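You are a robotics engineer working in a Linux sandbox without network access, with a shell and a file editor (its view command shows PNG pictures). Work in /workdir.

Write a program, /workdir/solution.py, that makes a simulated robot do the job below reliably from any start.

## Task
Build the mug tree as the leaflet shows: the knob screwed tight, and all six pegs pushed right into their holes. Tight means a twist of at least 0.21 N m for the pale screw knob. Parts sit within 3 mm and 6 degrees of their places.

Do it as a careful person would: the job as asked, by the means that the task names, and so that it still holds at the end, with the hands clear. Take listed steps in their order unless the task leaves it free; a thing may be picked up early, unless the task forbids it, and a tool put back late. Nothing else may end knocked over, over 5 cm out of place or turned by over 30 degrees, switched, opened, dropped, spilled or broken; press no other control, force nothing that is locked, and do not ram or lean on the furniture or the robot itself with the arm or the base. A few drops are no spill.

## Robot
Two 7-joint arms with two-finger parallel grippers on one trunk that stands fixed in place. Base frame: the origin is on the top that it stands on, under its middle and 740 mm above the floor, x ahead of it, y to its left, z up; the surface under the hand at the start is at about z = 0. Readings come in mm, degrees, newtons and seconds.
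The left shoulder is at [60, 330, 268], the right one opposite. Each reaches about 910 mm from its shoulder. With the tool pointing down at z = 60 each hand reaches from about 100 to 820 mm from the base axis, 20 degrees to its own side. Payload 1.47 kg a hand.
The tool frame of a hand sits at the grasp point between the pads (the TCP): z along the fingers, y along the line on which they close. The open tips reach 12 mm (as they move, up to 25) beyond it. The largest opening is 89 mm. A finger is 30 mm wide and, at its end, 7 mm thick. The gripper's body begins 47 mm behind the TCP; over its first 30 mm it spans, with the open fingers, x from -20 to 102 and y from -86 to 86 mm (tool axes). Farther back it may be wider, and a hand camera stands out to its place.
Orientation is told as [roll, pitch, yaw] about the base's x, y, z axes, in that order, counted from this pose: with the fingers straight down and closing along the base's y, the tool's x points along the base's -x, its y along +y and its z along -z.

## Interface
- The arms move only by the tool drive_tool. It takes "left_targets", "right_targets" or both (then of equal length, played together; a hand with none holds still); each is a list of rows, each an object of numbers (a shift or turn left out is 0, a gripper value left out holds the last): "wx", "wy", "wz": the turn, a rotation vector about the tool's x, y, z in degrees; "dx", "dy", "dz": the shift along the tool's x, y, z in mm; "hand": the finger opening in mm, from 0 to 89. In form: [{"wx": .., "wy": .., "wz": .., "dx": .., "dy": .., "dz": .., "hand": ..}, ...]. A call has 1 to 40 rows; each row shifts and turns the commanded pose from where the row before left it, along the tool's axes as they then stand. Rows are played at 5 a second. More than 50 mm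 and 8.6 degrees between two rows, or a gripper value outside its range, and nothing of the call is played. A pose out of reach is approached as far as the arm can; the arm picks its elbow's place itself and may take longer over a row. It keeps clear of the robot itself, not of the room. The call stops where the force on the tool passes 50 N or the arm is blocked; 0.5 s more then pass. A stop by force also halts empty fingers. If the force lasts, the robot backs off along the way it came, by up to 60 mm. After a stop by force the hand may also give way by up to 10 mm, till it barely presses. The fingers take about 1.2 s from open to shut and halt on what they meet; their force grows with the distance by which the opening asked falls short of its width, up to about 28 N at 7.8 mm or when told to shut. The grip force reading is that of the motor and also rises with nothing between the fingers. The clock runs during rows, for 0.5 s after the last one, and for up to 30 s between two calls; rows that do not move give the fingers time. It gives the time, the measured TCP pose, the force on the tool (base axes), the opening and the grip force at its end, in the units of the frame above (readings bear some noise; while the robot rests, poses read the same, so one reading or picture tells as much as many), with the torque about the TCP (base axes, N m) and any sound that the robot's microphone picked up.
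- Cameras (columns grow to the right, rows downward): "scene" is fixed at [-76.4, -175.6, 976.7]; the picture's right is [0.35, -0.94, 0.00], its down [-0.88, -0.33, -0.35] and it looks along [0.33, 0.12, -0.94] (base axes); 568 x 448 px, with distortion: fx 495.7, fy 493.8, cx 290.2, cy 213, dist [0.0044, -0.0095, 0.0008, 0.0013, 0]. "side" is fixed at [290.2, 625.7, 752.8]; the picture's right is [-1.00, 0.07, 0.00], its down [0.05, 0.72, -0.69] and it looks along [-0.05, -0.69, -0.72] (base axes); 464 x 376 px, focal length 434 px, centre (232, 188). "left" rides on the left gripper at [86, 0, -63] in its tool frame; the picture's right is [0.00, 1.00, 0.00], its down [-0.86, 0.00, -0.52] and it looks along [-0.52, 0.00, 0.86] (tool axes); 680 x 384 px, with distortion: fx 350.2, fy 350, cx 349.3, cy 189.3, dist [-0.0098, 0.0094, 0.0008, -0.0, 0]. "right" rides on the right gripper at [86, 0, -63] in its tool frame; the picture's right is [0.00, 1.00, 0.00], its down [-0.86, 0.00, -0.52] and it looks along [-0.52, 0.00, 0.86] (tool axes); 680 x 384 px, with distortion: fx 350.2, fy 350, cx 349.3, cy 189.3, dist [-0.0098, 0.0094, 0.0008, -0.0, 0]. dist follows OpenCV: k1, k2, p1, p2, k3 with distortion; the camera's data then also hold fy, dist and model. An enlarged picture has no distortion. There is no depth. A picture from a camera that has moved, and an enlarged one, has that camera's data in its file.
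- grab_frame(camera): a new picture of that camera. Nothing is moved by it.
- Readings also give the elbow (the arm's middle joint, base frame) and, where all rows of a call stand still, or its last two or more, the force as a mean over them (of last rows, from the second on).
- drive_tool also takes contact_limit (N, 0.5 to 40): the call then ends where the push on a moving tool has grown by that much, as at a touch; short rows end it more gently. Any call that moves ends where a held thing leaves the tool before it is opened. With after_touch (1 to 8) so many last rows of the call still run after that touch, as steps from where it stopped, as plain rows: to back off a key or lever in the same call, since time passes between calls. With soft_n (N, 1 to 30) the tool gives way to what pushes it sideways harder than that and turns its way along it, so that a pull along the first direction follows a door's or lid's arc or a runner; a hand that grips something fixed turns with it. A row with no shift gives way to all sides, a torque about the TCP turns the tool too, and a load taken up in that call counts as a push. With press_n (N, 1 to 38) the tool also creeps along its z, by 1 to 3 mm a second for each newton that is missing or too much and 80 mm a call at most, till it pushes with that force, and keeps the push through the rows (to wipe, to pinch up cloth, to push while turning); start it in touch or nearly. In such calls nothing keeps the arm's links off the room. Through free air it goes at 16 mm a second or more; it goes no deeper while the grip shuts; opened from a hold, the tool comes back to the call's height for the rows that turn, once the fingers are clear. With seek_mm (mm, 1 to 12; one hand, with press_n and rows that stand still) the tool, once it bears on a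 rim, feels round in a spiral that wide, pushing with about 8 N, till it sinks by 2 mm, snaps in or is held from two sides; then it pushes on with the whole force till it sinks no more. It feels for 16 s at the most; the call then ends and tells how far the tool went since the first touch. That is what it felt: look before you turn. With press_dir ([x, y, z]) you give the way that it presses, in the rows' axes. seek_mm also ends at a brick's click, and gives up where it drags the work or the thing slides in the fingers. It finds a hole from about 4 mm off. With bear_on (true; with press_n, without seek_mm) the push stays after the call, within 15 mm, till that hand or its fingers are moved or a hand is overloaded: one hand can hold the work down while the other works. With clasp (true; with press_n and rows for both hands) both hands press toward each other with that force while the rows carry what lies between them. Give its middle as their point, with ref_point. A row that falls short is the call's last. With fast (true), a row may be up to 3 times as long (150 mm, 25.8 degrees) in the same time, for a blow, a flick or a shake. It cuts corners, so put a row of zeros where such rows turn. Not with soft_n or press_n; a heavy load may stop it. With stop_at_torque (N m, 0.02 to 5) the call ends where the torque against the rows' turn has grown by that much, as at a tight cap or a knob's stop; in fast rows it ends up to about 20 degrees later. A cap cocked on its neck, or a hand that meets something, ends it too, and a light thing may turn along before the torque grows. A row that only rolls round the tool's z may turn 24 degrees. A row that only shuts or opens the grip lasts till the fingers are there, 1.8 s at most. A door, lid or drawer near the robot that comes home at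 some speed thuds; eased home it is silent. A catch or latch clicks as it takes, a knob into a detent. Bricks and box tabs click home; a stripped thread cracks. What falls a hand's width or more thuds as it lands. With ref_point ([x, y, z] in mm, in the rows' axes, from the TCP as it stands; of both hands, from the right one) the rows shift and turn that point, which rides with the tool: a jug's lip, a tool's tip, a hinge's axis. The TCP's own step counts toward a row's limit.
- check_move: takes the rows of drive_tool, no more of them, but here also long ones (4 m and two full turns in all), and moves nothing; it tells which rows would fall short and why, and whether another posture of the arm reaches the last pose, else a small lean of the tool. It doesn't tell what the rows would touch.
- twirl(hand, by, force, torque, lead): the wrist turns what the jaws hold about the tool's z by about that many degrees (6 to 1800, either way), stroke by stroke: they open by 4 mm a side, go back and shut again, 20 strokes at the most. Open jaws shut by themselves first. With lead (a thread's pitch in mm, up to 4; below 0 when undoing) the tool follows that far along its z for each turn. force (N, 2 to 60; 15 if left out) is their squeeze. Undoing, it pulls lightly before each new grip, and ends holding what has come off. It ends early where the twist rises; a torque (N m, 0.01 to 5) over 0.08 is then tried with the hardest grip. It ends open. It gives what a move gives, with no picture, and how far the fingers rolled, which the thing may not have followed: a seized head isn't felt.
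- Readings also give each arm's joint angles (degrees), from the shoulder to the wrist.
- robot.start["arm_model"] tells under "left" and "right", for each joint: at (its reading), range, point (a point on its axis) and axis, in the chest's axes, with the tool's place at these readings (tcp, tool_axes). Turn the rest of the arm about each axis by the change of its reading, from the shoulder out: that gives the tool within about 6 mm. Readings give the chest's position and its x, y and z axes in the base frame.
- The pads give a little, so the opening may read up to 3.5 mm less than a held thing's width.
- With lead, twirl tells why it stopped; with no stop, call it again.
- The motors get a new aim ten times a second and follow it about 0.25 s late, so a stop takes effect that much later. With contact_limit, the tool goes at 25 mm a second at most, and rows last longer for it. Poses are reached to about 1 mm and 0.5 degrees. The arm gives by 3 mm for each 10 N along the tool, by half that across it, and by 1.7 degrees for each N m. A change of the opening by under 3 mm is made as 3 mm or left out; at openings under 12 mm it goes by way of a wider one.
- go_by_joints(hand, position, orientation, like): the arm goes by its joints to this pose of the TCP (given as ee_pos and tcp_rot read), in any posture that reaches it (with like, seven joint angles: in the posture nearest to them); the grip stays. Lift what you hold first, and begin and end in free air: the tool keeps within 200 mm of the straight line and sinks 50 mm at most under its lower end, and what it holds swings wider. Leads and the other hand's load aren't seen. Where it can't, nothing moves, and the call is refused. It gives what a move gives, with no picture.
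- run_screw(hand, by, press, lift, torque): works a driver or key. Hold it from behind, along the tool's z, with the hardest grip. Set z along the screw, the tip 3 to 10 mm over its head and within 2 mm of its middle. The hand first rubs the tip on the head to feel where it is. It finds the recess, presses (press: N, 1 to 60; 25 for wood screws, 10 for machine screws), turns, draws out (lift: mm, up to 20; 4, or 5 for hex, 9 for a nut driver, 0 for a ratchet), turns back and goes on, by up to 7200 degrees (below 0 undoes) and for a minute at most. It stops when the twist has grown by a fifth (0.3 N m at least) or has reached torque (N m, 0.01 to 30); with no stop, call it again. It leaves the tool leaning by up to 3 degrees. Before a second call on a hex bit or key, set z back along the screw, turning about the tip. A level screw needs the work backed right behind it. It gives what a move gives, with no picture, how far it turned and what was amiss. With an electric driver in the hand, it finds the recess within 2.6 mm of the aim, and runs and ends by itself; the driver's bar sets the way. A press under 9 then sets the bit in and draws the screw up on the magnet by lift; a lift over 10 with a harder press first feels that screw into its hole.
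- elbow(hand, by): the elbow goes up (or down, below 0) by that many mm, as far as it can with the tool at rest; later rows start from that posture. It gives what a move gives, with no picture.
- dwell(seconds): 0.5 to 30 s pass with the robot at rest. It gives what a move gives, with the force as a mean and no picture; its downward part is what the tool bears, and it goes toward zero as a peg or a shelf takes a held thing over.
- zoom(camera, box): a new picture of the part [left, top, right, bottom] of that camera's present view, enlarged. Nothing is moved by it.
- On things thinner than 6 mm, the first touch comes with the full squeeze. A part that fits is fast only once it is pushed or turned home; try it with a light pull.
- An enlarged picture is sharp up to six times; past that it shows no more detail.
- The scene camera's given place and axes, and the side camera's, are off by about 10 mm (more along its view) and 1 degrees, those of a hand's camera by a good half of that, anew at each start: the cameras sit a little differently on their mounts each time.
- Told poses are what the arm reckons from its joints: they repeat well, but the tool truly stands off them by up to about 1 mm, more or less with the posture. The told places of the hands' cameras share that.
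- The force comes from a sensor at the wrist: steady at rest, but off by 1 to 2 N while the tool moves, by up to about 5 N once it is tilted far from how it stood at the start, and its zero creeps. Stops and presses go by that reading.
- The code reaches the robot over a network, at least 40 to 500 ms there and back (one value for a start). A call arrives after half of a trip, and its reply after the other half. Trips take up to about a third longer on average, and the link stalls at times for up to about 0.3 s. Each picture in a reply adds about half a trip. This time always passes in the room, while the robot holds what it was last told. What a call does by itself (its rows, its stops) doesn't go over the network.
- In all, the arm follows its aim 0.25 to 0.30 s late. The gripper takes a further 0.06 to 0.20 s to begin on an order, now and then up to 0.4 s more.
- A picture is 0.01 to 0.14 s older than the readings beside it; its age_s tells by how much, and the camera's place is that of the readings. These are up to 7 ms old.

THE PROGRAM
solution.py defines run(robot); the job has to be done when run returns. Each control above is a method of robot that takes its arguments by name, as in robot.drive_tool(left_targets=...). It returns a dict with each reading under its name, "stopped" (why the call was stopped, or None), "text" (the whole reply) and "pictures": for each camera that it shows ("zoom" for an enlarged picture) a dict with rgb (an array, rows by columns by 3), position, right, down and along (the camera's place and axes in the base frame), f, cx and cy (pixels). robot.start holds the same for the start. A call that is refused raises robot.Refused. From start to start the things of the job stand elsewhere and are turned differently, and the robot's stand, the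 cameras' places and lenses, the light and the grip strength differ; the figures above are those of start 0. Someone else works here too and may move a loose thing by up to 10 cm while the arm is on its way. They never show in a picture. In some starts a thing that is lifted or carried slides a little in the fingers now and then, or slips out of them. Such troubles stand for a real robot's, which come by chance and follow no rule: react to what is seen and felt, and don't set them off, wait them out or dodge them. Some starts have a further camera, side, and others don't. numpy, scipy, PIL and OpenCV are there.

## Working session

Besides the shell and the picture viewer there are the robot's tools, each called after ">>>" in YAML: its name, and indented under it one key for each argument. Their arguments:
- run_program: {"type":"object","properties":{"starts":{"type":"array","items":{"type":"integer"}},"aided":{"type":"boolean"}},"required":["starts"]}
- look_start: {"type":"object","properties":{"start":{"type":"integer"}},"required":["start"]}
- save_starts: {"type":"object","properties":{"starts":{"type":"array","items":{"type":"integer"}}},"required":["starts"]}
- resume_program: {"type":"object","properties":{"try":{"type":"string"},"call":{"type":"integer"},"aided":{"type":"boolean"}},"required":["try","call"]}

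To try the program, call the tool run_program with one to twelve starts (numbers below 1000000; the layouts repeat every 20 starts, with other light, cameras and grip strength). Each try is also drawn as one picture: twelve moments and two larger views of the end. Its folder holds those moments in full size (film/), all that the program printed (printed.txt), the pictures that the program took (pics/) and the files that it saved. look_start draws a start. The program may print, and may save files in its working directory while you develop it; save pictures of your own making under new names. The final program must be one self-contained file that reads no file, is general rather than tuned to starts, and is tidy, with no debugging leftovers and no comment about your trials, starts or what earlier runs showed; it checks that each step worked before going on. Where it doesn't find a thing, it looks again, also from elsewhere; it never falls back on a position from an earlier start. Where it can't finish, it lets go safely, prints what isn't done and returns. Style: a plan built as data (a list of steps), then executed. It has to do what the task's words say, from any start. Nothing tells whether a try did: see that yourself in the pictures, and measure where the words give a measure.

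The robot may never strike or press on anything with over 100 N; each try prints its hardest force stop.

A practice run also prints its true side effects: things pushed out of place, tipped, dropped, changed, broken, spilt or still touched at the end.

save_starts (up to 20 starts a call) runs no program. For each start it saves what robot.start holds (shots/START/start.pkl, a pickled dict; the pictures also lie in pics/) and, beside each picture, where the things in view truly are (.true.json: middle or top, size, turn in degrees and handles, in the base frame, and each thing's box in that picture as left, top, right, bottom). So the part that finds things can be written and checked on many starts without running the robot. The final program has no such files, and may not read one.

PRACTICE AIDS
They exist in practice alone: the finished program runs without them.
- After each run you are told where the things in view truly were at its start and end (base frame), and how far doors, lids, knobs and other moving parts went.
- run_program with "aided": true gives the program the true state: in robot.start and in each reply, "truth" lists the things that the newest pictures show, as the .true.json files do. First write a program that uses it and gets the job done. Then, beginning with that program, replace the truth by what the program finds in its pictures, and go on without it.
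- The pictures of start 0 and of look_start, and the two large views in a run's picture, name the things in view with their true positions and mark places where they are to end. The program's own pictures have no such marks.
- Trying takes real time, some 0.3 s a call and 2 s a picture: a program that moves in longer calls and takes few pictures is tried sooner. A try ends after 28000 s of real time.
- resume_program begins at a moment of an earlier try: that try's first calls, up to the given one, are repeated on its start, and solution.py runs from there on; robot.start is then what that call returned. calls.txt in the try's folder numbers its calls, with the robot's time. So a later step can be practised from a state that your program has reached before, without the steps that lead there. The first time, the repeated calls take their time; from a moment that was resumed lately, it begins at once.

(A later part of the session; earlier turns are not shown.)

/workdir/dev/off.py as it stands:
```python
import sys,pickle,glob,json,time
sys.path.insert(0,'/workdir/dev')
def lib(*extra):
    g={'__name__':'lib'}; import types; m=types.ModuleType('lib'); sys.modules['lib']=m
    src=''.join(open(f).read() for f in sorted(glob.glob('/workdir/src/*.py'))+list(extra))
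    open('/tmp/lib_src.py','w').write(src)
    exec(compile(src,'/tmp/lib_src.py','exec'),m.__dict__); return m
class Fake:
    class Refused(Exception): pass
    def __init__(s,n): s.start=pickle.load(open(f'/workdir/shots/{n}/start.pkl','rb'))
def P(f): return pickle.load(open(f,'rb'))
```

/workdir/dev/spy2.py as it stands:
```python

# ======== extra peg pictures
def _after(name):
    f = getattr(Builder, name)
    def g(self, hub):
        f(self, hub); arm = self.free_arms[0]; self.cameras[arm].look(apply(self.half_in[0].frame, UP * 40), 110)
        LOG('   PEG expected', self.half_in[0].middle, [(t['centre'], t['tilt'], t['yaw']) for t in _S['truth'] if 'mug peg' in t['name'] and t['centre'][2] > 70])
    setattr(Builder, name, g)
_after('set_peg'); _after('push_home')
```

```bash
cd /workdir && cat src/20_vision.py
```

```text
# ---------------------------------------------------------------- shapes

def perpendicular(points, tangents, outward, eye):
    """Normals of the planes through the eye and these pieces of edge, pointing outward."""
    normals = unit(np.cross(tangents, points - eye))
    return normals * np.where(np.sum(normals * outward, -1) < 0, -1, 1)[:, None]


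@dataclass
class Edges:
    """Points on edges, with the normals of the planes in which the eye sees them."""
    points: np.ndarray
    normals: np.ndarray

    def __add__(self, other):
        return Edges(np.r_[self.points, other.points], np.r_[self.normals, other.normals])

    def __getitem__(self, which):
        return Edges(self.points[which], self.normals[which])

    def moved(self, T):
        return Edges(apply(T, self.points), self.normals @ T[:3, :3].T)


class Turned:
    """A part turned on a lathe. Its frame is at the middle of its underside, z along its axis."""

    def __init__(self, name, colour, profile, bore=0.0, holes=False):
        self.name, self.colour, self.bore, self.holes = name, colour, bore, holes
        self.profile = np.array(profile, float)
        self.radius, self.height = self.profile.max(0)
        self.middle = UP * self.height / 2

    def rings(self, count=24):
        around = heading(np.linspace(0, 360, count, endpoint=False))
        return self.profile[:, None, :1] * around + self.profile[:, None, 1:] * UP

    def outline(self, eye):
        """Where the line of sight grazes the part, seen from a point in its frame."""
        closed = np.r_[[[0, self.profile[0, 1]]], self.profile, [[0, self.profile[-1, 1]]]]
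        steps = np.diff(closed, axis=0)
        faces = unit(steps[:, ::-1] * [1, -1])
        distance, towards = max(norm(eye[:2]), 1e-6), bearing(eye)
        level = np.sum(faces * (closed[:-1] - [0, eye[2]]), 1)
        spacing = max(1.5, self.radius / 14)
        points, tangents, outward = [], [], []
        for start, step, (out, up), offset in zip(closed, steps, faces, level):
            if abs(offset) < abs(out) * distance:
                count = int(norm(step) / spacing + 0.7)
                r, z = (start + (np.arange(count)[:, None] + 0.5) / max(count, 1) * step).T
                for side in (-1, 1):
                    way = heading(towards + side * np.degrees(np.arccos(offset / (out * distance))))
                    points.append(r[:, None] * way + z[:, None] * UP)
                    tangents.append(np.tile(step[0] * way + step[1] * UP, (count, 1)))
                    outward.append(np.tile(out * way + up * UP, (count, 1)))
        for k, (r, z) in enumerate(self.profile):
            if steps[k, 0] * steps[k + 1, 1] > steps[k, 1] * steps[k + 1, 0]:
                angles = np.linspace(0, 360, int(2 * np.pi * r / spacing) + 1, endpoint=False)
                facing = faces[k:k + 2, :1] * distance * np.cos(np.radians(angles - towards)) - level[k:k + 2, None]
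                ways = heading(angles[facing[0] * facing[1] < 0])
                out, up = faces[k] + faces[k + 1]
                points.append(r * ways + z * UP)
                tangents.append(np.cross(UP, ways))
                outward.append(out * ways + up * UP)
        points, tangents, outward = map(np.concatenate, (points, tangents, outward))
        return Edges(points, perpendicular(points, tangents, outward, eye))

    def marks(self, eye, bore=True, holes=True):
        """The rims of the bore and of the peg holes that face the eye."""
        around = heading(np.arange(0, 360, 15.0))
        rims = []
        if bore and self.bore and abs(unit(eye - self.middle)[2]) > 0.5:
            rims.append(self.bore * around + UP * self.height * (eye[2] > 0))
        for angle in HOLE_BEARINGS if holes and self.holes else ():
            mouth, axis = hole(angle)
            if unit(eye - mouth) @ heading(angle) > 0.25:
                rims.append(hole_rim(angle, around))
        edges = Edges(np.empty((0, 3)), np.empty((0, 3)))
        for rim in rims:
            edges += Edges(rim, perpendicular(rim, np.roll(rim, 1, 0) - np.roll(rim, -1, 0), rim - rim.mean(0), eye))
        return edges

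    def balls(self):
        """Balls that cover the part."""
        radius = min(self.radius, self.height / 2)
        heights = np.linspace(0.8 * radius, self.height - 0.8 * radius, int(self.height / radius / 1.5) + 1)
        return np.array([(0, 0, z, self.radius + 1) for z in heights])

    def tiers(self):
        """Cylinders (radius, bottom, top) that cover the part: one for its wide end, one for what is slender."""
        r, z = self.profile.T
        last = min(np.flatnonzero(r > self.radius / 2)[-1] + 1, len(r) - 1)
        return [(self.radius, z[0], z[last])] + [(r[last:].max(), z[last], self.height)] * int(z[last] < self.height - 5)


def hole(angle):
    """The mouth of a hub's peg hole and its axis, pointing out."""
    return heading(angle) * HUB.radius + UP * HOLE_HEIGHT, heading(angle, HOLE_RISE)


def hole_rim(angle, around):
    """Points where the hole meets the hub's wall, or nearer to or farther from its axis as `around` is scaled."""
    side, up = around[:, :1] * HOLE_RADIUS, around[:, 1:2] * HOLE_RADIUS
    out = np.sqrt(HUB.radius ** 2 - side ** 2)
    rise = np.radians(HOLE_RISE)
    z = HOLE_HEIGHT + up / np.cos(rise) + (out - HUB.radius) * np.tan(rise)
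    return out * heading(angle) + side * heading(angle + 90) + z * UP


HOLE_BEARINGS, HOLE_HEIGHT, HOLE_RISE, HOLE_RADIUS = (0.0, 120.0, 240.0), 30.5, 40.0, 5.1
HUB = Turned("hub", "pale", [(21.7, 0), (28.2, 2.8), (28.9, 4.9), (29, 40.7), (27.8, 44.4), (24.3, 49), (20.9, 50)],
             4.6, True)
SPACER = Turned("spacer", "red", [(17, 0), (18, 2), (18, 5), (14, 9), (17.5, 20), (17.5, 32), (14, 43), (18, 47),
                                  (18, 50), (17, 52)], 4.6)
COLLAR = Turned("collar", "red", [(13.5, 0), (18.3, 7), (18.3, 13), (13.5, 20)], 4.6)
KNOB = Turned("knob", "pale", [(11.7, 0), (13.1, 1.5), (13, 4.8), (8.5, 11), (12.1, 15), (15.7, 21), (15.7, 30),
                               (14.8, 33), (7.4, 42.4), (2.5, 47.2), (0.5, 48)])
PEG = Turned("peg", "dark", [(5, 0), (5, 27.7), (7.3, 29.7), (7.4, 32.7), (6, 35.6), (7.1, 49), (6.4, 63), (5.4, 79.5),
                             (8.6, 85), (8.5, 90.5), (0.4, 95)])
DISC = Turned("foot", "red", [(80, 0), (80, 11), (72, 18)])
FOOT = Turned("foot", "red", [(80, 0), (80, 11), (72, 18), (58, 21), (32, 24), (22, 30), (14.5, 40), (23.5, 58),
                              (21.5, 73), (14, 85), (20.5, 94), (20, 98)])
ROD = Turned("rod", "steel", [(4, 98), (4, 279.8), (2.8, 281)])
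MALLET_HEAD = Turned("mallet", "brown", [(33, 0), (37, 12), (35, 70), (28, 88)])
MALLET = Turned("mallet", "brown", [(45, 0), (45, 100), (22, 110), (22, 245)])


# ---------------------------------------------------------------- pictures

TONES = np.float32([[1, -1, 0], [0, 1, -1], [1 / 3, 1 / 3, 1 / 3]]).T
TONE_WEIGHTS = np.float32([3.0, 3.0, 1.0])


def soft_step(value, width):
    return 0.5 + 0.5 * np.tanh(value / width / 2)


def finger_blocks(opening):
    """The corners of boxes that cover the fingers and their links, in the tool frame."""
    half, tip = opening / 2, fingertip_reach(opening)
    boxes = [((-15, 15), (half, half + 7.3), (tip - 46, tip)), ((-8, 8), (half, half + 14.5), (tip - 60, tip - 17)),
             ((-20, 20), (half + 4, half + 40), (tip - 62, tip - 38))]
    return [np.array(list(itertools.product(*box))) * [1, side, 1] for box in boxes for side in (-1, 1)]


def told_frame(picture):
    u, _, v = np.linalg.svd(np.c_[picture["right"], picture["down"], picture["along"]])
    return pose(picture["position"], u @ v)


class View:
    """A picture without its distortion, as tones: log red/green, log green/blue and log brightness."""

    def __init__(self, picture, frame, table=0.0, tool=None, opening=None, in_way=np.empty((0, 4))):
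        self.frame, self.table, self.tool, self.opening, self.in_way = frame, table, tool, opening, in_way
        self.focal = np.array([picture["f"], picture.get("fy", picture["f"])])
        self.centre = np.array([picture["cx"], picture["cy"]])
        rgb = np.ascontiguousarray(picture["rgb"])
        if "dist" in picture:
            lens = np.r_[np.c_[np.diag(self.focal), self.centre], [[0, 0, 1]]]
            rgb = cv2.undistort(rgb, lens, np.array(picture["dist"]))
        self.light = cv2.GaussianBlur(rgb.astype(np.float32), (0, 0), 0.7) + 6
        self.tones = np.log(self.light) @ TONES
        self.size = np.array(rgb.shape[1::-1])

    @property
    def eye(self):
        return self.frame[:3, 3]

    def in_tool_frame(self):
        view = copy.copy(self)
        view.frame, view.tool = inverse(self.tool) @ self.frame, np.eye(4)
        view.in_way = np.c_[apply(inverse(self.tool), self.in_way[:, :3]), self.in_way[:, 3]]
        return view

    def depth(self, points):
        return (points - self.eye) @ self.frame[:3, 2]

    def project(self, points):
        local = (np.asarray(points) - self.eye) @ self.frame[:3, :3]
        return local[..., :2] / np.maximum(local[..., 2:], 1.0) * self.focal + self.centre

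    def on_plane(self, pixels, z=0.0):
        rays = np.concatenate([(pixels - self.centre) / self.focal, np.ones(pixels.shape[:-1] + (1,))], -1)
        rays = rays @ self.frame[:3, :3].T
        return self.eye + rays * (z - self.eye[2]) / np.minimum(rays[..., 2:], -1e-6)

    def sample(self, image, pixels):
        """An image's values at any array of pixels; zero outside it."""
        flat = np.clip(pixels.reshape(-1, 2), -9, 9000).astype(np.float32)
        grid = np.resize(flat, (len(flat) // 256 + 1, 256, 2))
        values = cv2.remap(image, grid, None, cv2.INTER_LINEAR)
        return values.reshape((-1,) + image.shape[2:])[:len(flat)].reshape(pixels.shape[:-1] + image.shape[2:])

    def shows(self, points):
        return (self.sample(self.clear, self.project(points)) > 0.9) & (self.depth(points) > 20)

    def paint(self, mask, points, value=1.0):
        """Marks what the convex hull of these points covers."""
        if (self.depth(points) > 3).all():
            corners = cv2.convexHull(np.clip(self.project(points), -9000, 9000).astype(np.float32))
            cv2.fillConvexPoly(mask, np.round(corners * 8).astype(np.int32), value, shift=3)

    def silhouette(self, shape, frame):
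        mask = np.zeros(self.size[::-1], np.float32)
        rings = apply(frame, shape.rings())
        for lower, upper in zip(rings, rings[1:]):
            self.paint(mask, np.r_[lower, upper])
        return mask

    @cached_property
    def clear(self):
        """Where the picture shows the room and not the hand's own fingers or the balls that are in its way."""
        hidden = np.ones(self.size[::-1], np.float32)
        hidden[3:-3, 3:-3] = 0
        for block in finger_blocks(self.opening) if self.tool is not None else ():
            self.paint(hidden, apply(self.tool, block))
        for ball in self.in_way[self.depth(self.in_way[:, :3]) > self.in_way[:, 3]]:
            centre, size = self.project(ball[:3]), 1.1 * ball[3] * self.focal[0] / self.depth(ball[:3])
            cv2.circle(hidden, np.clip(centre, -9000, 9000).astype(int).tolist(), int(size), 1.0, -1)
        return 1 - cv2.dilate(hidden, np.ones((int(self.focal[0] / 120) * 2 + 1,) * 2))

    @cached_property
    def colours(self):
        """How much each pixel looks like each material."""
        red, yellow, bright = np.moveaxis(self.tones - np.float32(self.table), -1, 0)
        small = cv2.resize(np.clip(bright * 60 + 128, 0, 255).astype(np.uint8), None, fx=0.25, fy=0.25)
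        around = (cv2.resize(cv2.medianBlur(small, 31), self.size).astype(np.float32) - 128) / 60
        reddish = soft_step(red - 0.07 - 0.35 * np.maximum(yellow, 0.1), 0.02)
        return {"red": reddish,
                "pale": soft_step(yellow + 0.05 * np.clip(bright, -1, 1) - 0.115, 0.02) * (1 - reddish),
                "dark": soft_step(np.maximum(around, -0.4) - bright - 0.27, 0.05) * soft_step(red + 0.06, 0.02),
                "brown": soft_step(yellow - 0.11, 0.02) * soft_step(0.25 - red, 0.03) * soft_step(-bright, 0.08),
                "paper": soft_step(-red - yellow - 0.12, 0.025) * soft_step(bright, 0.08)}

    def normals(self, edges):
        return unit((edges.normals @ self.frame[:3, :3])[:, :2] / self.focal)

    def contrast(self, edges, offsets):
        """How sharply the tones change at these distances (mm) outward of each edge point."""
        scale = self.focal[0] / self.depth(edges.points)[:, None, None]
        normals = self.normals(edges)[:, None]
        pixels = self.project(edges.points)[:, None] + normals * offsets[:, None] * scale
        step = np.maximum(1.0, 0.6 * (offsets[1] - offsets[0]) * scale) * normals
        along = np.clip(0.5 * scale, 0.7, 3.0) * normals[..., ::-1] * [1, -1]
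        outer, inner = (sum(self.sample(self.light, pixels + k * along + side) for k in (-1, 0, 1)) for side in (step, -step))
        level = cv2.blur(outer + inner, (15, 1)) / 2 + 1e-3
        inside = ((pixels > 3) & (pixels < self.size - 4)).all(-1)
        return norm((outer - inner) / level @ TONES * TONE_WEIGHTS) * inside

    def find_edges(self, edges, reach):
        """The pixel of the sharpest edge within reach (mm) of each point, and how clear it is (0 to 1)."""
        scale = self.focal[0] / self.depth(edges.points)
        reach = max(reach, 2.0 / np.median(scale))
        offsets = np.linspace(-reach, reach, 25)
        contrast = self.contrast(edges, offsets)
        peaks = (contrast[:, 1:-1] >= contrast[:, :-2]) & (contrast[:, 1:-1] >= contrast[:, 2:])
        best = 1 + np.argmax(contrast[:, 1:-1] * peaks * (1 - 0.6 * (offsets[1:-1] / reach) ** 2), 1)
        rows = np.arange(len(best))
        before, peak, after = (contrast[rows, best + k] for k in (-1, 0, 1))
        fraction = np.clip((after - before) / (2 * (2 * peak - before - after) + 1e-6), -0.5, 0.5)
        distance = (offsets[best] + fraction * (offsets[1] - offsets[0])) * scale
        pixels = self.project(edges.points) + self.normals(edges) * distance[:, None]
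        return pixels, np.clip((peak - 0.04) / 0.14, 0, 1) * peaks[rows, best - 1]


# ---------------------------------------------------------------- measuring things

@dataclass(eq=False)
class Thing:
    """A part and its frame."""
    shape: Turned
    frame: np.ndarray

    @property
    def place(self):
        return self.frame[:3, 3]

    @property
    def axis(self):
        return self.frame[:3, 2]

    @property
    def upright(self):
        return abs(self.axis[2]) > 0.9

    @property
    def middle(self):
        return apply(self.frame, self.shape.middle)

    @property
    def yaw(self):
        return bearing(self.frame[:3, 0])

    def moved(self, T):
        return Thing(self.shape, T @ self.frame)

    def balls(self):
        balls = self.shape.balls()
        return np.c_[apply(self.frame, balls[:, :3]), balls[:, 3]]

    def cylinders(self):
        return [(*self.place[:2], radius, *sorted(self.place[2] + self.axis[2] * np.array(ends)))
                for radius, *ends in self.shape.tiers()]


def visible_edges(view, things, hiding=(), bore=True, holes=True):
    """The edges of these things that no finger and no other thing hides."""
    everything = [*things, *hiding]
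    masks = [view.silhouette(thing.shape, thing.frame) for thing in everything]
    found = Edges(np.empty((0, 3)), np.empty((0, 3)))
    for thing, own in zip(things, masks):
        eye = apply(inverse(thing.frame), view.eye)
        outline = thing.shape.outline(eye).moved(thing.frame)
        margin = np.maximum(1.5, 0.4 * view.focal[0] / np.maximum(view.depth(outline.points), 10))[:, None]
        edges = outline[view.sample(own, view.project(outline.points) + margin * view.normals(outline)) < 0.5]
        edges += thing.shape.marks(eye, bore, holes).moved(thing.frame)
        pixels = view.project(edges.points)
        shown = (view.sample(view.clear, pixels) > 0.9) & (view.depth(edges.points) > 20)
        for other, mask in zip(everything, masks):
            if other is not thing:
                covered = view.sample(cv2.dilate(mask, np.ones((5, 5))), pixels) > 0.1
                shown &= ~(covered & in_front(other, edges.points, view.eye))
        found += edges[shown]
    return found


def in_front(thing, points, eye):
    """Whether the thing, where it covers these points in a picture, is the nearer."""
    start, ends = apply(inverse(thing.frame), eye), apply(inverse(thing.frame), points)
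    samples = ends[:, None] + unit(start - ends)[:, None] * np.arange(0.0, 320.0, 3.0)[:, None]
    r, z = thing.shape.profile.T
    inside = norm(samples[..., :2]) < np.interp(samples[..., 2], z, r, left=-9, right=-9) + 1.5
    return inside.any(1)


@dataclass
class Fit:
    """A motion that brings things to where pictures show them, and the share of their edges that then agree."""
    motion: np.ndarray
    agreement: float
    count: int


def fit(views, things, spread, about=None, hiding=(), reach=4.0, **marks):
    """Moves things as one body till their edges meet those in the pictures.

    `spread` tells how far they may be off: shifts along and turns round the axes of the frame `about`.
    """
    def edges_after(motion):
        moved = [thing.moved(motion) for thing in things]
        pairs = [(view, visible_edges(view, moved, hiding, **marks)) for view in views]
        return [(view, edges) for view, edges in pairs if len(edges.points)]

    about = pose(things[0].middle) if about is None else about
    shift = best_shift(edges_after(np.eye(4)), about[:3, :3], np.array(spread[:3], float), reach)
    return align(edges_after, about, np.array(spread, float), shift, (min(reach, 3.0), 2.0, 1.2, 0.8))


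def align(edges_after, about, spread, shift, windows):
    """Seeks each edge within a narrowing window, and each time solves for the motion that meets them best."""
    state, free = np.r_[shift, 0, 0, 0], np.flatnonzero(spread)

    def motion(values):
        return about @ pose(values[:3], rotation(values[3:])) @ inverse(about)

    agreement, count = 0.0, 0
    for window in windows:
        seen = [(view, apply(inverse(motion(state)), edges.points), view.normals(edges), *view.find_edges(edges, window))
                for view, edges in edges_after(motion(state))]
        if not seen:
            break
        clearness = np.concatenate([item[4] for item in seen])
        pixel = np.concatenate([view.depth(apply(motion(state), points)) / view.focal[0] for view, points, *_ in seen])

        def misses(values):
            return pixel * np.concatenate([np.sum((view.project(apply(motion(values), points)) - pixels) * normals, 1)
                                           for view, points, normals, pixels, _ in seen])

        noise = 0.08 + 0.35 * pixel
        J = np.array([misses(state + 0.01 * np.eye(6)[k]) - misses(state) for k in free]).T / 0.01
        for _ in range(6):
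            miss = misses(state)
            weight = 0.25 * clearness / (1 + (miss / (noise + window / 8)) ** 2) ** 2 / noise ** 2
            state[free] -= np.linalg.solve(J.T @ (weight[:, None] * J) + np.diag(spread[free] ** -2.0),
                                           J.T @ (weight * miss) + state[free] / spread[free] ** 2)
        agreement = float(np.mean((np.abs(misses(state)) < 0.3 + pixel) * np.minimum(2 * clearness, 1)))
        count = len(pixel)
    return Fit(motion(state), agreement, count)


def best_shift(seen, axes, spread, reach):
    """The shift, up to reach, that lays the most edge points on edges."""
    steps = np.linspace(-reach, reach, 2 * int(min(reach / 0.7, 12)) + 1)
    grid = np.array(list(itertools.product(*[steps[np.abs(steps) <= 3 * s + 1e-6] for s in spread])))
    votes = -0.5 * np.sum((grid / np.maximum(spread, 1e-6)) ** 2, 1)
    offsets = np.linspace(-1.8 * reach, 1.8 * reach, 2 * len(steps) + 9)
    for view, edges in seen:
        edges = edges[::len(edges.points) // 120 + 1]
        strength = np.minimum(view.contrast(edges, offsets) / 0.3, 1)
        index = np.round((grid @ axes.T @ edges.normals.T - offsets[0]) / (offsets[1] - offsets[0])).astype(int)
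        votes += strength[np.arange(len(strength)), np.clip(index, 0, len(offsets) - 1)].sum(1)
    return grid[np.argmax(votes)]


def finger_edges(opening, eye):
    """The outline of the fingers in the tool frame."""
    pieces = [((15.3, 6.9, -4), (15.3, 6.9, -14), (0, 1, 0), 8), ((15.3, 3.3, -0.8), (15.3, 5.5, -0.8), (0, 0, 1), 4),
              ((7.4, 13.8, -23), (7.4, 13.8, -33), (0, 1, 0), 8)]
    if opening > 45:
        pieces += [((9, 0, 0.2), (-9, 0, 0.2), (0, -1, 1), 10), ((-14.8, 0, -7), (-14.8, 0, -34), (-1, -1, 0), 16)]
    corner = np.array([0, opening / 2, fingertip_reach(opening)])
    rows = np.array([(point + corner, np.subtract(end, start), outward) for start, end, outward, count in pieces
                     for point in np.linspace(start, end, count)])
    points, tangents, outward = np.concatenate([rows, rows * [1, -1, 1]]).transpose(1, 0, 2)
    return Edges(points, perpendicular(points, tangents, outward, eye))


def camera_mount(views):
    """A hand camera's true frame in the tool frame, from where it sees the fingers at several openings."""
    views = [view.in_tool_frame() for view in views]
    told = views[0].frame
    sideways = np.arange(-21, 21.1, 1.2)
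    shifts = np.array(list(itertools.product(sideways, sideways, np.arange(-35, 35.1, 2.5))))
    votes = 0
    for view in views:
        edges = finger_edges(view.opening, view.eye)[::2]
        pixels, step = view.project(edges.points + (shifts @ CAMERA_AXES.T)[:, None]), 3 * view.normals(edges)
        bright = np.ascontiguousarray(view.tones[..., 2])
        votes += np.clip(view.sample(bright, pixels + step) - view.sample(bright, pixels - step), -0.5, 0.5).sum(1)

    def edges_after(motion):
        return [(view, finger_edges(view.opening, apply(inverse(motion), view.eye)).moved(motion)) for view in views]

    found = align(edges_after, told, np.array([6, 6, 12, 0.5, 0.5, 0.5]), shifts[np.argmax(votes)], (2, 1.2, 0.8, 0.6))
    return inverse(found.motion) @ told, found.agreement
```

```bash
cd /workdir && cat src/25_find.py; cat dev/fake.py
```

```text
# ---------------------------------------------------------------- finding things

WORK_AREA = ((-90.0, -620.0), (720.0, 600.0))
BLOCK_TOP, SOCKET_FLOOR, SOCKET_PITCH = 28.0, 8.0, 48.0
LEAFLET_WIDTH, LEAFLET_HEIGHT, LEAFLET_RUN, LEAFLET_DEPTH = 420.0, 265.0, 134.0, 193.0
LEAFLET_FACE = np.array([(run, side * LEAFLET_WIDTH / 2, z) for side in (-1, 1)
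                         for run, z in ((0, 0), (LEAFLET_RUN, LEAFLET_HEIGHT))])


def grid(low, high, step):
    return np.array(list(itertools.product(*[np.arange(a, b + 1e-6, step) for a, b in zip(low, high)], [0.0])))


def table_tones(views):
    """The usual tones of the table in front of the robot, if these views of one camera show enough of it."""
    places = grid((120, -340), (460, 400), 10)
    tones = np.concatenate([view.sample(view.tones, view.project(places))[view.shows(places)] for view in views])
    return np.median(tones, 0) if len(tones) > 100 else None


def likeness(view, shape, R, places, floor=0.0):
    """How well a picture shows the shape, turned by R, at each place (0 to 1), and how much of it is in sight.

    What is less than `floor` up the shape's axis is taken as hidden.
    """
    profile = shape.profile[shape.profile[:, 1] >= floor]
    middle = places + R @ shape.middle
    sight = unit(middle - view.eye)
    side = unit(np.cross(sight, R[:, 2]))
    ways = heading(np.arange(0, 360, 22.5))
    ways = ways[:, :1] * side[:, None] + ways[:, 1:2] * np.cross(sight, side)[:, None]
    local = ways @ R
    r, z = np.moveaxis(profile[np.argmax(np.stack([norm(local[..., :2]), local[..., 2]], -1) @ profile.T, -1)], -1, 0)
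    rim = (r[..., None] * unit(local * [1, 1, 0]) + z[..., None] * UP) @ R.T + places[:, None]
    heights = np.tile(np.linspace(profile[0, 1], shape.height, 6)[1:-1], 2)
    flanks = side[:, None] * np.repeat([1, -1], 4)[:, None]
    spine = places[:, None] + heights[:, None] * R[:, 2]
    rim = np.concatenate([rim, spine + flanks * np.interp(heights, *profile.T[::-1])[:, None]], 1)
    core = np.concatenate([0.5 * (rim[:, :16] + middle[:, None]), spine], 1)
    step = np.concatenate([ways, flanks], 1) * max(3.0, shape.radius / 14)
    inner, outer, core = view.project(rim - step), view.project(rim + step), view.project(core)
    weight = np.ones(rim.shape[:2])
    weight[:, 16:] = np.clip(shape.height * norm(np.cross(sight, R[:, 2])) / shape.radius / 2 - 0.7, 0, 2)[:, None]
    shown = view.sample(view.clear, inner) * view.sample(view.clear, outer) * weight
    own = view.colours[shape.colour]
    score = view.sample(own, inner) * (0.4 + 0.6 * view.sample(own, core)) * (1 - view.sample(own, outer))
    return (score * shown).sum(1) / (shown.sum(1) + 1e-6), shown.sum(1) / weight.sum(1)


def standing(shape):
    """The frame of the shape as it stands over the origin; pegs stand in the sockets of their block."""
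    return pose(UP * SOCKET_FLOOR * (shape is PEG))


def lying(shape, yaw):
    """The frame of the shape as it lies with its middle over the origin."""
    return pose_with(shape.middle, UP * min(shape.radius, 7.8 if shape is PEG else 99), swing(UP, heading(yaw)))


def evidence(views, shape, frame, places):
    """How well all the pictures agree that the shape rests like this at each place."""
    floor = BLOCK_TOP - SOCKET_FLOOR if shape is PEG and frame[2, 2] > 0.9 else 0.0
    scores, shown = np.array([likeness(view, shape, frame[:3, :3], places + frame[:3, 3], floor)
                              for view in views]).transpose(1, 0, 2)
    weights = np.clip(2 * shown - 0.6, 0, 1)
    return (scores * weights).sum(0) / (weights.sum(0) + 0.12), weights.sum(0)


def presence(view, thing):
    """How much of the thing's own colour a view shows on its axis."""
    spine = apply(thing.frame, UP * np.linspace(0.3, 0.9, 7)[:, None] * thing.shape.height)
    spine = spine[view.shows(spine)]
    return view.sample(view.colours[thing.shape.colour], view.project(spine)).mean() if len(spine) else 0.0


def candidates(views, shape, frames, places, most):
    """The places and ways of resting at which the shape shows best, as pairs of score and thing."""
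    middles = places + apply(frames[0], shape.middle)
    hits = sum(view.sample(view.colours[shape.colour] * view.clear, view.project(middles)) for view in views)
    places = places[hits > 0.4 * np.maximum(sum(view.shows(middles) for view in views), 1)]
    if not len(places):
        return []
    scores = np.array([evidence(views, shape, frame, places)[0] for frame in frames])
    best, found = scores.max(0), []
    while len(found) < most and best.max() > 0.2:
        k = np.argmax(best)
        found.append((best[k], Thing(shape, shifted(frames[np.argmax(scores[:, k])], places[k]))))
        best[norm(places - places[k]) < max(1.5 * shape.radius, 22)] = 0
    return found


def settle(views, thing, reach=4.0, hiding=()):
    """The thing where its edges show it to rest, and how well they agree."""
    spread = (reach, reach, 0, 0, 0, 0) if thing.upright else (reach, reach, 0, 0, 0, 8)
    found = fit(views, [thing], spread, hiding=[*hiding, *socket(thing)], reach=reach, holes=False)
    return thing.moved(found.motion), found.agreement


def socket(thing):
    """The wood that hides the lower end of a peg that stands in its block."""
    stands = thing.shape is PEG and thing.upright
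    return [Thing(Turned("block", "pale", [(12, 0), (12, BLOCK_TOP - SOCKET_FLOOR)]), thing.frame)] if stands else []


def find_parts(views, wanted, places, may_lie):
    """As many of each shape as are wanted and can be seen, each blot of colour taken for one thing only."""
    rated = []
    for shape, count in wanted.items():
        ways = [[standing(shape)]]
        if shape in may_lie:
            ways.append([lying(shape, yaw) for yaw in range(0, 360, 10 if shape is PEG else 20)])
        for frames in ways:
            for score, thing in candidates(views, shape, frames, places, count + 2):
                thing, agreement = settle(views, thing)
                rated.append((0.6 * score + 0.4 * agreement, thing))
    in_block = [thing for _, thing in rated if socket(thing)]
    for k, (score, thing) in enumerate(rated):
        if thing in in_block:
            neighbours = sum(abs(norm(thing.place - other.place) - SOCKET_PITCH) < 4 for other in in_block)
            rated[k] = score + 0.1 * min(neighbours, 2), thing
    found = []
    for score, thing in sorted(rated, key=lambda pair: -pair[0]):
        alone = all(norm((thing.middle - other.middle)[:2]) > thing.shape.radius + other.shape.radius for other in found)
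        if score > 0.42 and alone and sum(other.shape is thing.shape for other in found) < wanted[thing.shape]:
            found.append(thing)
    return found


def find_foot(views):
    rated = []
    for score, disc in candidates(views, DISC, [np.eye(4)], grid(*WORK_AREA, 7), 3):
        foot, agreement = settle(views, Thing(FOOT, disc.frame), 7.0)
        rated.append((score + agreement, foot))
    score, foot = max(rated, key=lambda pair: pair[0], default=(0, None))
    return foot if score > 0.7 else None


def find_mallet(views, places):
    rated = candidates(views, MALLET_HEAD, [np.eye(4)], places, 1)
    return [Thing(MALLET, head.frame) for score, head in rated if score > 0.35]


def find_leaflet(views):
    """The frame of the leaflet's stand: at the middle of its front edge, x pointing away from the reader."""
    slope = unit([LEAFLET_RUN, 0, LEAFLET_HEIGHT])
    half = np.array([LEAFLET_WIDTH, np.hypot(LEAFLET_RUN, LEAFLET_HEIGHT)]) / 2
    border = np.array([point for s in np.linspace(-0.85, 0.85, 5) for end in (-1, 1) for point in ((s, end), (end, s))])
    papers = [cv2.morphologyEx(view.colours["paper"], cv2.MORPH_CLOSE, np.ones((9, 9))) for view in views]
    trials = [(yaw, grid((300, -200), (850, 750), 25)) for yaw in range(-75, 76, 7)]
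    for margin in (25.0, 9.0):
        rated = []
        for yaw, places in trials:
            flat = [border * half + np.where(np.abs(border) == 1, border, 0) * way * margin for way in (-1, 1)]
            inner, outer = ((points[:, :1] * [0, 1, 0] + (points[:, 1:] + half[1]) * slope) @ rotation(UP * yaw).T
                            + places[:, None] for points in flat)
            votes = 0
            for view, paper in zip(views, papers):
                a, b = view.project(inner), view.project(outer)
                votes += (view.sample(view.clear, a) * view.sample(view.clear, b)
                          * (view.sample(paper, a) * (1 - view.sample(paper, b)) - 0.3)).sum(1)
            rated.append((votes.max(), yaw, places[np.argmax(votes)]))
        votes, yaw, place = max(rated, key=lambda item: item[0])
        trials = [(yaw + turn, grid(place[:2] - 35, place[:2] + 35, 5)) for turn in range(-10, 11, 2)]
    return pose(place, rotation(UP * yaw)) if votes > 4 else None


def find_wall(views):
    """The brick wall behind the table, as the level unit vector toward it and its distance; or None."""
    points, votes = [], []
    for view in views:
        pixels = grid((4, 4), view.size - 5, 5)[:, :2]
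        floor = view.on_plane(pixels)
        vote = np.minimum(view.sample(cv2.blur(view.colours["red"], (17, 17)), pixels), 0.7) - 0.35
        points.append(floor)
        votes.append(vote * view.sample(view.clear, pixels) * (norm(floor - view.eye) < 3000))
    points, votes = np.concatenate(points), np.concatenate(votes)
    rated = []
    for way in heading(np.arange(-90, 91, 2.0)):
        beyond = np.cumsum(np.histogram(np.minimum(points @ way, 1499), 240, (300, 1500), weights=votes)[0][::-1])[::-1]
        rated.append((beyond.max(), way, 300 + 5.0 * np.argmax(beyond)))
    votes, way, distance = max(rated, key=lambda item: item[0])
    return (way, distance) if votes > 12 else None


def hole_yaw(views, hub, guess=None):
    """The hub turned so that its holes lie on the dark spots that the pictures show, and how dark those are."""
    turns = np.arange(-60, 60, 2.0) if guess is None else np.arange(-guess, guess + 1, 1.0)
    angles = (turns[:, None] + HOLE_BEARINGS).ravel()
    around = heading(np.arange(0, 360, 45.0))
    inner, outer = (apply(hub.frame, [hole_rim(angle, around * scale) for angle in angles]) for scale in (0.5, 1.6))
    votes = 0
    for view in views:
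        bright = np.ascontiguousarray(view.tones[..., 2])
        a, b = view.project(inner), view.project(outer)
        facing = np.sum(unit(view.eye - inner.mean(1)) * (heading(angles) @ hub.frame[:3, :3].T), 1)
        darker = np.clip(view.sample(bright, b) - view.sample(bright, a), -0.5, 0.7) * view.sample(view.clear, b)
        votes += ((np.median(darker, 1) + darker.mean(1)) / 2 * np.clip(5 * facing - 0.5, 0, 1)).reshape(-1, 3).sum(1)
    return Thing(HUB, hub.frame @ pose(np.zeros(3), rotation(UP * turns[np.argmax(votes)]))), votes.max()


def measure_holes(view, hub, guess, hiding=()):
    """The hub, whose place is known, turned exactly as the rims of its holes show."""
    hub, _ = hole_yaw([view], hub, guess)
    trials = [Thing(HUB, hub.frame @ upright(0, turn)) for turn in (-4, 0, 4)]
    fits = [(fit([view], [trial], (0.5, 0.5, 0.5, 0, 0, 2), trial.frame, hiding, 1.5), trial) for trial in trials]
    found, trial = max(fits, key=lambda pair: pair[0].agreement)
    return trial.moved(found.motion)
# crude offline stand-in: python3 dev/fake.py N [N...]   (env DROP=shape:count, MOVE=shape, V=1)
import sys,os; sys.path.insert(0,'/workdir/dev')
os.environ['OMP_NUM_THREADS']=os.environ['OPENBLAS_NUM_THREADS']='1'
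from off import *
if os.environ.get('SPY'): os.makedirs('/tmp/spy%s'%sys.argv[1],exist_ok=True); os.chdir('/tmp/spy%s'%sys.argv[1])
L=lib(*['/workdir/dev/spy.py','/workdir/dev/spy2.py']*bool(os.environ.get('SPY'))); from lib import *
cv2.setNumThreads(1)
np.set_printoptions(suppress=True,linewidth=200,precision=1)
COL={'pale':(205,178,118),'red':(135,70,48),'dark':(62,50,42),'steel':(200,205,210),'brown':(110,82,48)}
TABLE=(142,126,104)
TM=Turned('mallet','brown',[(33,0),(37,12),(35,70),(28,88),(13,100),(13,220),(17,230),(10,240)])
EXTRA={4:(645,-390),13:(180,-449),14:(109,-520)}
class Sim:
    class Refused(Exception): pass
    def __init__(s,n):
        s.rng=np.random.default_rng(n); n%=20
        s.start=P(f'/workdir/shots/{n}/start.pkl'); T={}
        for f in glob.glob(f'/workdir/shots/{n}/pics/*.true.json'):
            for t in json.load(open(f))['things']: T[tuple(t['centre'])]=t
        s.things=[]; s.leaflet=upright([495,590,0],2); s.block=None
        for t in T.values():
            c=np.array([*t['centre'][:2],0.]); nm=t['name']
            if 'leaflet' in nm: s.leaflet=upright(c,t['yaw']+90)@pose([-96.5,0,0])
            elif 'block' in nm: pass
            elif 'foot' in nm: s.foot=Thing(FOOT,upright(c)); s.rod=Thing(ROD,upright(c))
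            elif 'mallet' in nm: s.things.append(Thing(TM,upright(c)))
            else:
                sh={'hub':HUB,'spacer':SPACER,'collar':COLLAR,'knob':KNOB,'peg':PEG}[nm.split()[-1]]
                s.things.append(Thing(sh,shifted(lying(sh,t['yaw']+180),c) if t['tilt'] else upright(c+UP*8*(sh is PEG),t['yaw'])))
        if n in EXTRA: s.things.append(Thing(TM,upright([*EXTRA[n],0])))
        s.sockets=[t.place.copy() for t in s.things if t.shape is PEG]
        s.wall=Bench(Rig(s)).wall; s.tree=[s.foot,s.rod]; s.clock=0; s.calls=0; s.pics=0; s.low=(99,''); s.screwed=0; s.j3=0
        s.arm={}
        for side in ('left','right'):
            lk=Linkage(s.start,side); j=np.array(s.start[side+'_joint angles']); T=lk.forward(j[None])[0][0]
            s.arm[side]=dict(lk=lk,j=j,T=T,o=88.8,held=None,fixed=None,F=np.zeros(3),tq=0.)
        s.start.update(s.reply()|{'pictures':s.start['pictures']})
        s.drop=os.environ.get('DROP'); s.mv=os.environ.get('MOVE'); s.carry=0
    def reply(s,stopped=None,text=''):
        r=dict(stopped=stopped,text=text,clock=s.clock,pictures={}); s.calls+=1
        for k,a in s.arm.items():
            r|={k+'_ee_pos':a['T'][:3,3].round(1),k+'_tcp_rot':Rotation.from_matrix(a['T'][:3,:3]@FINGERS_DOWN).as_euler('xyz',degrees=True).round(1),k+'_contact_force':a['F'],k+'_ft_torque':[0,0,a['tq']],k+'_opening':a['o'],k+'_joint angles':a['j'],k+'_gripper_force':0}
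        return r
    def dwell(s,seconds): s.clock+=seconds; return s.reply()
    def go_by_joints(s,hand,position,orientation,like):
        a=s.arm[hand]; j,sh=a['lk'].follow(np.array(like),a['T'][None,None]); s.clock+=2
        if sh.max()>2: print('   by joints refused',a['j'],like); raise s.Refused()
        dev=norm(a['lk'].forward(np.linspace(a['j'],j[0,0],20))[0][:,:3,3]-a['T'][:3,3]).max()
        if dev>200: print('   by joints strays',dev,a['j'],j[0,0]); raise s.Refused()
        a['j']=j[0,0]; return s.reply()
    def poses(s,a,rows):
        T=a['T']; out=[]
        for r in rows: T=T@pose([r.get(k,0) for k in('dx','dy','dz')],rotation([r.get(k,0) for k in('wx','wy','wz')])); out.append(T)
        return np.array(out)
    def check_move(s,**k):
        (key,rows),=k.items(); a=s.arm[key.split('_')[0]]; _,short=a['lk'].follow(a['j'],s.poses(a,rows)[None])
        return dict(text='would fall short' if short.max()>8 else 'ok')
    def blocked(s,a,T):
        if a['held']:
            t=a['held'][0]; F=T@a['held'][1]; p=F[:3,3]
            if t.shape is PEG:
                return any(norm(p-m)<30 and (m-p)@ax>23.3 for m,ax in s.holes())
            if norm((p-s.foot.place)[:2])<20 and p[2]>90:
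                if norm((p-s.foot.place)[:2])>2.5: return p[2]<281
                return p[2]<(279.5 if t.shape is KNOB else max([98]+[u.place[2]+u.shape.height for u in s.tree[2:]]))
            return p[2]<0
        tip=apply(T,[0,0,fingertip_reach(a['o'])]); c=min((apply(T,[x,0,fingertip_reach(a["o"])]) for x in (-15,15)),key=lambda p:p[2])
        if a['o']>55 and norm((c-s.foot.place)[:2])<70 and c[2]<19: return True
        for u in s.tree:
            q=apply(inverse(u.frame),tip)
            if u.shape is PEG and a['o']<5 and norm(q[:2])<6 and q[2]<95: return True
    def holes(s): return [(apply(h.frame,hole(g)[0]),h.frame[:3,:3]@hole(g)[1]) for h in s.tree if h.shape is HUB for g in HOLE_BEARINGS]
    def fingers(s,a,o):
        if o>a['o']+1:
            if a['held']:
                t=a['held'][0]; p=t.place; a['held']=None
                if t.shape is PEG:
                    for m,ax in s.holes():
                        if norm(p-m)<30: s.err.append(norm(np.cross(p-m,ax))); t.frame=pose(m-23.3*ax,swing(UP,ax)); s.tree.append(t); s.things.remove(t)
                elif p[2]>90: s.tree.append(t); s.things.remove(t)
                else: t.frame=upright(p*[1,1,0],t.yaw)
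            a['fixed']=None; a['o']=min(o,88.8); a['tq']=0
        elif o<a['o']-1 and not a['held'] and not a['fixed']:
            a['o']=o
            for t in s.things+s.tree:
                if t.shape in GRIPS and o<10:
                    g=GRIPS[t.shape]; q=apply(inverse(a['T'])@t.frame,UP*g.height)
                    if abs(q[0])<15 and abs(q[1])<12 and -10<q[2]<fingertip_reach(g.width):
                        a['o']=g.width
                        if t in s.tree: a['fixed']=t
                        else: a['held']=(t,pose([0,-q[1],0])@inverse(a['T'])@t.frame); s.carry=0
    err=[]
    def drive_tool(s,contact_limit=None,stop_at_torque=None,press_n=None,press_dir=None,bear_on=None,seek_mm=None,**k):
        (key,rows),=k.items(); side=key.split('_')[0]; a=s.arm[side]; stop=None
        assert 1<=len(rows)<=40
        for r in rows:
            sh,tu=norm(np.array([r.get(k,0) for k in('dx','dy','dz')])),np.array([r.get(k,0) for k in('wx','wy','wz')])
            assert sh<=50 and (norm(tu)<=8.6 or (norm(tu[:2])<1e-3 and abs(tu[2])<=24)),r
        for r,T in zip(rows,s.poses(a,rows)):
            if 'hand' in r: s.clock+=abs(max(r['hand'],a['o']*bool(a['held'] or a['fixed']))-a['o'])/75; s.fingers(a,r['hand'])
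            d=norm(T[:3,3]-a['T'][:3,3]); s.clock+=max(.2,d/25 if contact_limit else 0)
            if contact_limit:
                for q in line(a['T'],T,int(d*3)+1):
                    if s.blocked(a,q): T=q; stop='the force on the tool changed by as much as was asked'; break
            turn=-bearing((T@inverse(a['T']))[:3,0]); f=a['fixed']
            if f and f.shape is KNOB:
                if s.screwed<2500 or s.pressed(side):
                    s.screwed+=turn; f.frame=upright(s.foot.place+UP*max(270,279-s.screwed/360*1.25)); a['tq']=np.clip((s.screwed-2500)/60,0,.29)
                    if stop_at_torque and a['tq']>stop_at_torque: stop='the torque grew'
                else:
                    for u in s.tree: u.frame=turned(rotation(-UP*turn),s.foot.place.copy())@u.frame
            elif f: f.frame=turned(rotation(-UP*turn),s.foot.place.copy())@f.frame
            j,short=a['lk'].follow(a['j'],T[None,None]); a['j']=j[0,0]; a['T']=T; s.j3=max(s.j3,abs(a['j'][2]))
            if short.max()>4: print('   SHORT',side,a['j'],short); a['T']=a['lk'].forward(a['j'][None])[0][0]
            if a['held']:
                t=a['held'][0]; t.frame=T@a['held'][1]; s.carry+=d
                if s.drop and t.shape.name==s.drop and s.carry>150:
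                    s.drop=None; a['held']=None; a['o']=0; stop='left the tool'; t.frame=shifted(lying(t.shape,s.rng.uniform(0,360)),s.spot(t)); print('   DROPPED to',t.middle)
            s.room(side,a)
            if s.mv:
                for t in s.things:
                    if t.shape.name==s.mv and norm(t.middle-T[:3,3])<170:
                        s.mv=None; d=s.spot(t)-t.middle*[1,1,0]; print('   MOVED by',d)
                        for u in s.things:
                            if u is t or (t.shape is PEG and u.shape is PEG): u.frame=shifted(u.frame,d)
                        if t.shape is PEG: s.sockets=[p+d for p in s.sockets]
                        break
            if stop: break
        a['F']=np.zeros(3)
        if a['held'] and a['held'][0].shape is KNOB: a['F'][2]=np.clip((279-a['held'][0].place[2])*2.5,-6,6)
        if a['held'] and a['held'][0].shape is PEG and any(norm(a['held'][0].place-m)<30 for m,_ in s.holes()): pass
        s.clock+=.8; return s.reply(stop)
    def spot(s,t):
        while True:
            p=t.middle*[1,1,0]+heading(s.rng.uniform(0,360))*s.rng.uniform(40,100)
            if s.obst([u for u in s.things if u is t or t.shape is u.shape is PEG and t.upright and t.place[2]<9],t.shape is not PEG or t.place[2]>9).gap(np.r_[p+UP*70,0][None]*[1,1,0,0]+[0,0,22,0])[0]>(45 if t.shape is not PEG else 60) and norm(p[:2]-[60,330])>110 and norm(p[:2]-[60,-330])>110: return p
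    def pressed(s,side):
        o=s.arm['left' if side=='right' else 'right']; return o['o']>55 and norm(o['T'][:3,3]-s.foot.place)<100
    def obst(s,skip=(),block=True):
        o=Obstacles(TRUNK+[(*p[:2],30,0,28) for p in s.sockets if block],[],s.leaflet,s.wall)
        for t in s.things+s.tree:
            if t not in skip:
                if t.upright: o.cylinders+=t.cylinders()
                else: o.balls+=list(t.balls())
        return o
    def balls(s,a):
        h=hand_balls(a['o']); return np.r_[np.c_[apply(a['T'],h[:,:3]),h[:,3]],a['lk'].balls(a['j'][None])[0]]
    def room(s,side,a):
        tip=apply(a['T'],[0,0,15]); skip=[t for t in s.things+s.tree if norm(t.middle-tip)<(62 if t.shape is not FOOT else 90)]+[b['held'][0] for b in s.arm.values() if b['held']]
        o=s.obst(skip); o.balls+=list(s.balls(s.arm['left' if side=='right' else 'right'])); g=o.gap(s.balls(a)[:-3])
        if g.min()<s.low[0]: s.low=(round(float(g.min()),1),f'{side} ball{g.argmin()} t={s.clock:.0f}')
    def render(s,side,box):
        a=s.arm[side]; lens=s.start['pictures'][side]; H,W=lens['rgb'].shape[:2]; z=W/(box[2]-box[0]) if box else 1; o=box[:2] if box else (0,0)
        pic=dict(rgb=np.zeros((H,W,3),np.uint8),f=lens['f']*z,cx=(lens['cx']-o[0])*z,cy=(lens['cy']-o[1])*z); v=View(pic,a['T']@pose(CAMERA_PLACE,CAMERA_AXES))
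        im=np.empty((H,W,3),np.uint8); im[:]=TABLE; items=[]
        def poly(p,c,hull=True):
            if (v.depth(p)>3).all():
                q=np.clip(v.project(p),-9000,9000).astype(np.float32); cv2.fillConvexPoly(im2,np.round((cv2.convexHull(q)*2+.5)*8).astype(np.int32),c,shift=3)
        im2=cv2.resize(im,None,fx=2,fy=2)
        for p in s.sockets: poly(np.array(list(itertools.product((-26,26),(-26,26),(0,28))))+p*[1,1,0],(135,115,88))
        poly(apply(s.leaflet,LEAFLET_FACE),(205,212,215))
        for t in s.things+s.tree:
            sh=t.shape; prof=sh.profile
            if sh is ROD: prof=np.array([(4,max([98]+[u.place[2]+u.shape.height for u in s.tree[2:] if u.shape is not PEG])),*prof[1:]])
            if sh is ROD and prof[0,1]>279: continue
            lo=20 if sh is PEG and (t.upright and t.place[2]<9) else 24 if sh is PEG and t in s.tree else -1
            if lo>0: prof=np.r_[[[5,lo]],prof[1:]]
            rings=apply(t.frame,Turned('','',prof).rings(48)); items.append((norm(t.middle-v.eye)-(60 if sh is ROD or (sh is PEG and t.place[2]>100 and (v.eye-s.foot.place)@(t.axis*[1,1,0])>0) else 0)+200*(sh is FOOT),t,rings))
        for _,t,rings in sorted(items,key=lambda i:-i[0]):
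            for r0,r1 in zip(rings,rings[1:]): poly(np.r_[r0,r1],COL[t.shape.colour] if t not in s.tree or t.shape is PEG else tuple(int(c*(1-.12*(s.tree.index(t)%2))) for c in COL[t.shape.colour]))
            for g in HOLE_BEARINGS if t.shape is HUB else ():
                if unit(apply(inverse(t.frame),v.eye)-hole(g)[0])@heading(g)>.1: poly(apply(t.frame,hole_rim(g,heading(np.arange(0,360,15.)))),(90,70,40))
            e=apply(inverse(t.frame),v.eye)
            if t.shape.bore and e[2]>t.shape.height: poly(apply(t.frame,heading(np.arange(0,360,15.))*4.6+UP*t.shape.height),(50,40,30))
        for b in finger_blocks(a['o'])[:4]: poly(apply(a['T'],b),(35,35,36))
        pic['rgb']=np.clip(cv2.resize(im2,(W,H),interpolation=cv2.INTER_AREA)+s.noise,0,255).astype(np.uint8); s.pics+=1
        if os.environ.get('V'): cv2.imwrite(f'/tmp/fk/{s.pics:03d}.png',pic['rgb'][...,::-1])
        return pic
    noise=np.random.default_rng(0).normal(0,1.5,(384,680,3)).astype(np.float32)
    def grab_frame(s,camera): return s.reply()|{'pictures':{camera:s.render(camera,None)}}
    def zoom(s,camera,box): return s.reply()|{'pictures':{'zoom':s.render(camera,box)}}
L.camera_mount=lambda views:(pose(CAMERA_PLACE,CAMERA_AXES),1.0)
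if os.environ.get('WHY'):
    from why import why
    _go=L.Hands.go
    def go(h,arm,choices,opening=None):
        try: return _go(h,arm,choices,opening)
        except L.Trouble as t:
            if 'no way' in str(t):
                print(t,arm.aim[:3,3],arm.joints,'other',h.rig.other(arm).aim[:3,3],h.rig.other(arm).duty,h.rig.other(arm).joints); why(L,L.Planner(arm,h.bench,opening,arm.load),choices); sys.exit()
            raise
    L.Hands.go=go
if __name__=='__main__':
    os.makedirs('/tmp/fk',exist_ok=True); co=L.carry_out
    for n in map(int,sys.argv[1:]):
        s=Sim(n); s.noise=np.resize(Sim.noise,s.start['pictures']['left']['rgb'].shape); s.err=[]; t0=time.time(); marks=[]
        def spy(b,name,*a):
            r=co(b,name,*a); marks.append(round(s.clock)); s.b=b; return r
        L.carry_out=spy; print('== layout',n,{k.name:sum(t.shape is k for t in s.things) for k in KIT if sum(t.shape is k for t in s.things)!=KIT[k]} or '')
        L.run(s); print('  ',marks,'calls',s.calls,'pics',s.pics,'gap',s.low,'j3',round(s.j3),'pegerr',np.array(s.err),'cpu %.0f'%(time.time()-t0),flush=True)
```

```bash
cd /workdir && cat dev/why.py dev/off.py; grep -n "=====\|!!!!!" runs/017_start2/log.txt | cut -c1-120; tail -2 runs/017_start2/printed.txt
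```

```text
# why(planner, choices): explains failing routes
import numpy as np
def why(L,P,choices,alone=False,away=()):
    from lib import line,shifted,UP,arc,lengths,CRUISE_HEIGHTS,NEEDED_GAP
    mover=None if alone else P.arm
    obstacles,near=(P.bench.obstacles(mover,[*away,*m]) for m in ((),choices.close_to))
    for c,poses in enumerate(choices.manoeuvres):
        work=np.concatenate([poses[0][None]]+[line(a,b,6) for a,b in zip(poses,poses[1:])]); out=[]
        for h in CRUISE_HEIGHTS:
            over=[shifted(T,UP*max(0,h-T[2,3])) for T in (P.start,poses[0])]
            for lw in (0,1):
                sw=arc(over[0],over[1],P.linkage.shoulder,lw,22)
                if lengths(over[0],sw)[1].sum()>325: continue
                way=np.concatenate([line(P.start,over[0],6),sw,line(over[1],poses[0],7)]); n=len(way)
                po,sh=P.linkage.follow(P.joints,np.concatenate([way,work])[None]); sl=P.slack(po)
                if sh.max()>2.5 or sl.min()<2:
                    k=int(np.argmax((sh[0]>2.5)|(sl[0]<2))); j=np.minimum(po[0,k]-P.linkage.low,P.linkage.high-po[0,k]).argmin(); out.append(f'J{j+1}@{k}'); continue
                jerk=np.abs(np.diff(po,axis=1)).max()
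                g=P.gaps(P.loaded,way[None],po[:,:n],obstacles)[0]; w=P.gaps(P.bare,work[None],po[:,n:],near)[0]
                out.append(f'[j{jerk:.0f} way{g.min():.0f}@{g.argmin()} end{g[-1]:.0f} work{w.min():.0f}]')
        print(c,poses[0][:3,3].round(),' '.join(out))
import sys,pickle,glob,json,time
sys.path.insert(0,'/workdir/dev')
def lib(*extra):
    g={'__name__':'lib'}; import types; m=types.ModuleType('lib'); sys.modules['lib']=m
    src=''.join(open(f).read() for f in sorted(glob.glob('/workdir/src/*.py'))+list(extra))
    open('/tmp/lib_src.py','w').write(src)
    exec(compile(src,'/tmp/lib_src.py','exec'),m.__dict__); return m
class Fake:
    class Refused(Exception): pass
    def __init__(s,n): s.start=pickle.load(open(f'/workdir/shots/{n}/start.pkl','rb'))
def P(f): return pickle.load(open(f,'rb'))
1:   0.0 ===== find the parts
20:  35.8 ===== lower hub onto the rod
56:  88.5 ===== long spacer onto the rod
84: 133.9 ===== upper hub onto the rod, its holes between the lower ones
130: 184.8 ===== short collar onto the rod
164: 235.2 ===== knob onto its thread
193: 289.0 ===== knob tight
233: 404.5 !!!!! Trouble the knob does not get tight
283: 510.1 !!!!! Trouble the knob does not get tight
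327: 592.5 ===== lower peg 1
384: 670.2 ===== lower peg 2
439: 742.6 ===== lower peg 3
496: 820.4 ===== upper peg 1
539: 872.1 !!!!! Trouble the peg does not go into its hole
587: 931.1 ===== upper peg 2
642:1003.7 ===== upper peg 3
699:1079.7 ===== hands clear
The mug tree is built.
[36, 88, 134, 185, 235, 289, 592, 670, 743, 820, 931, 1004, 1080, 1092] real 7293 cpu 50
```

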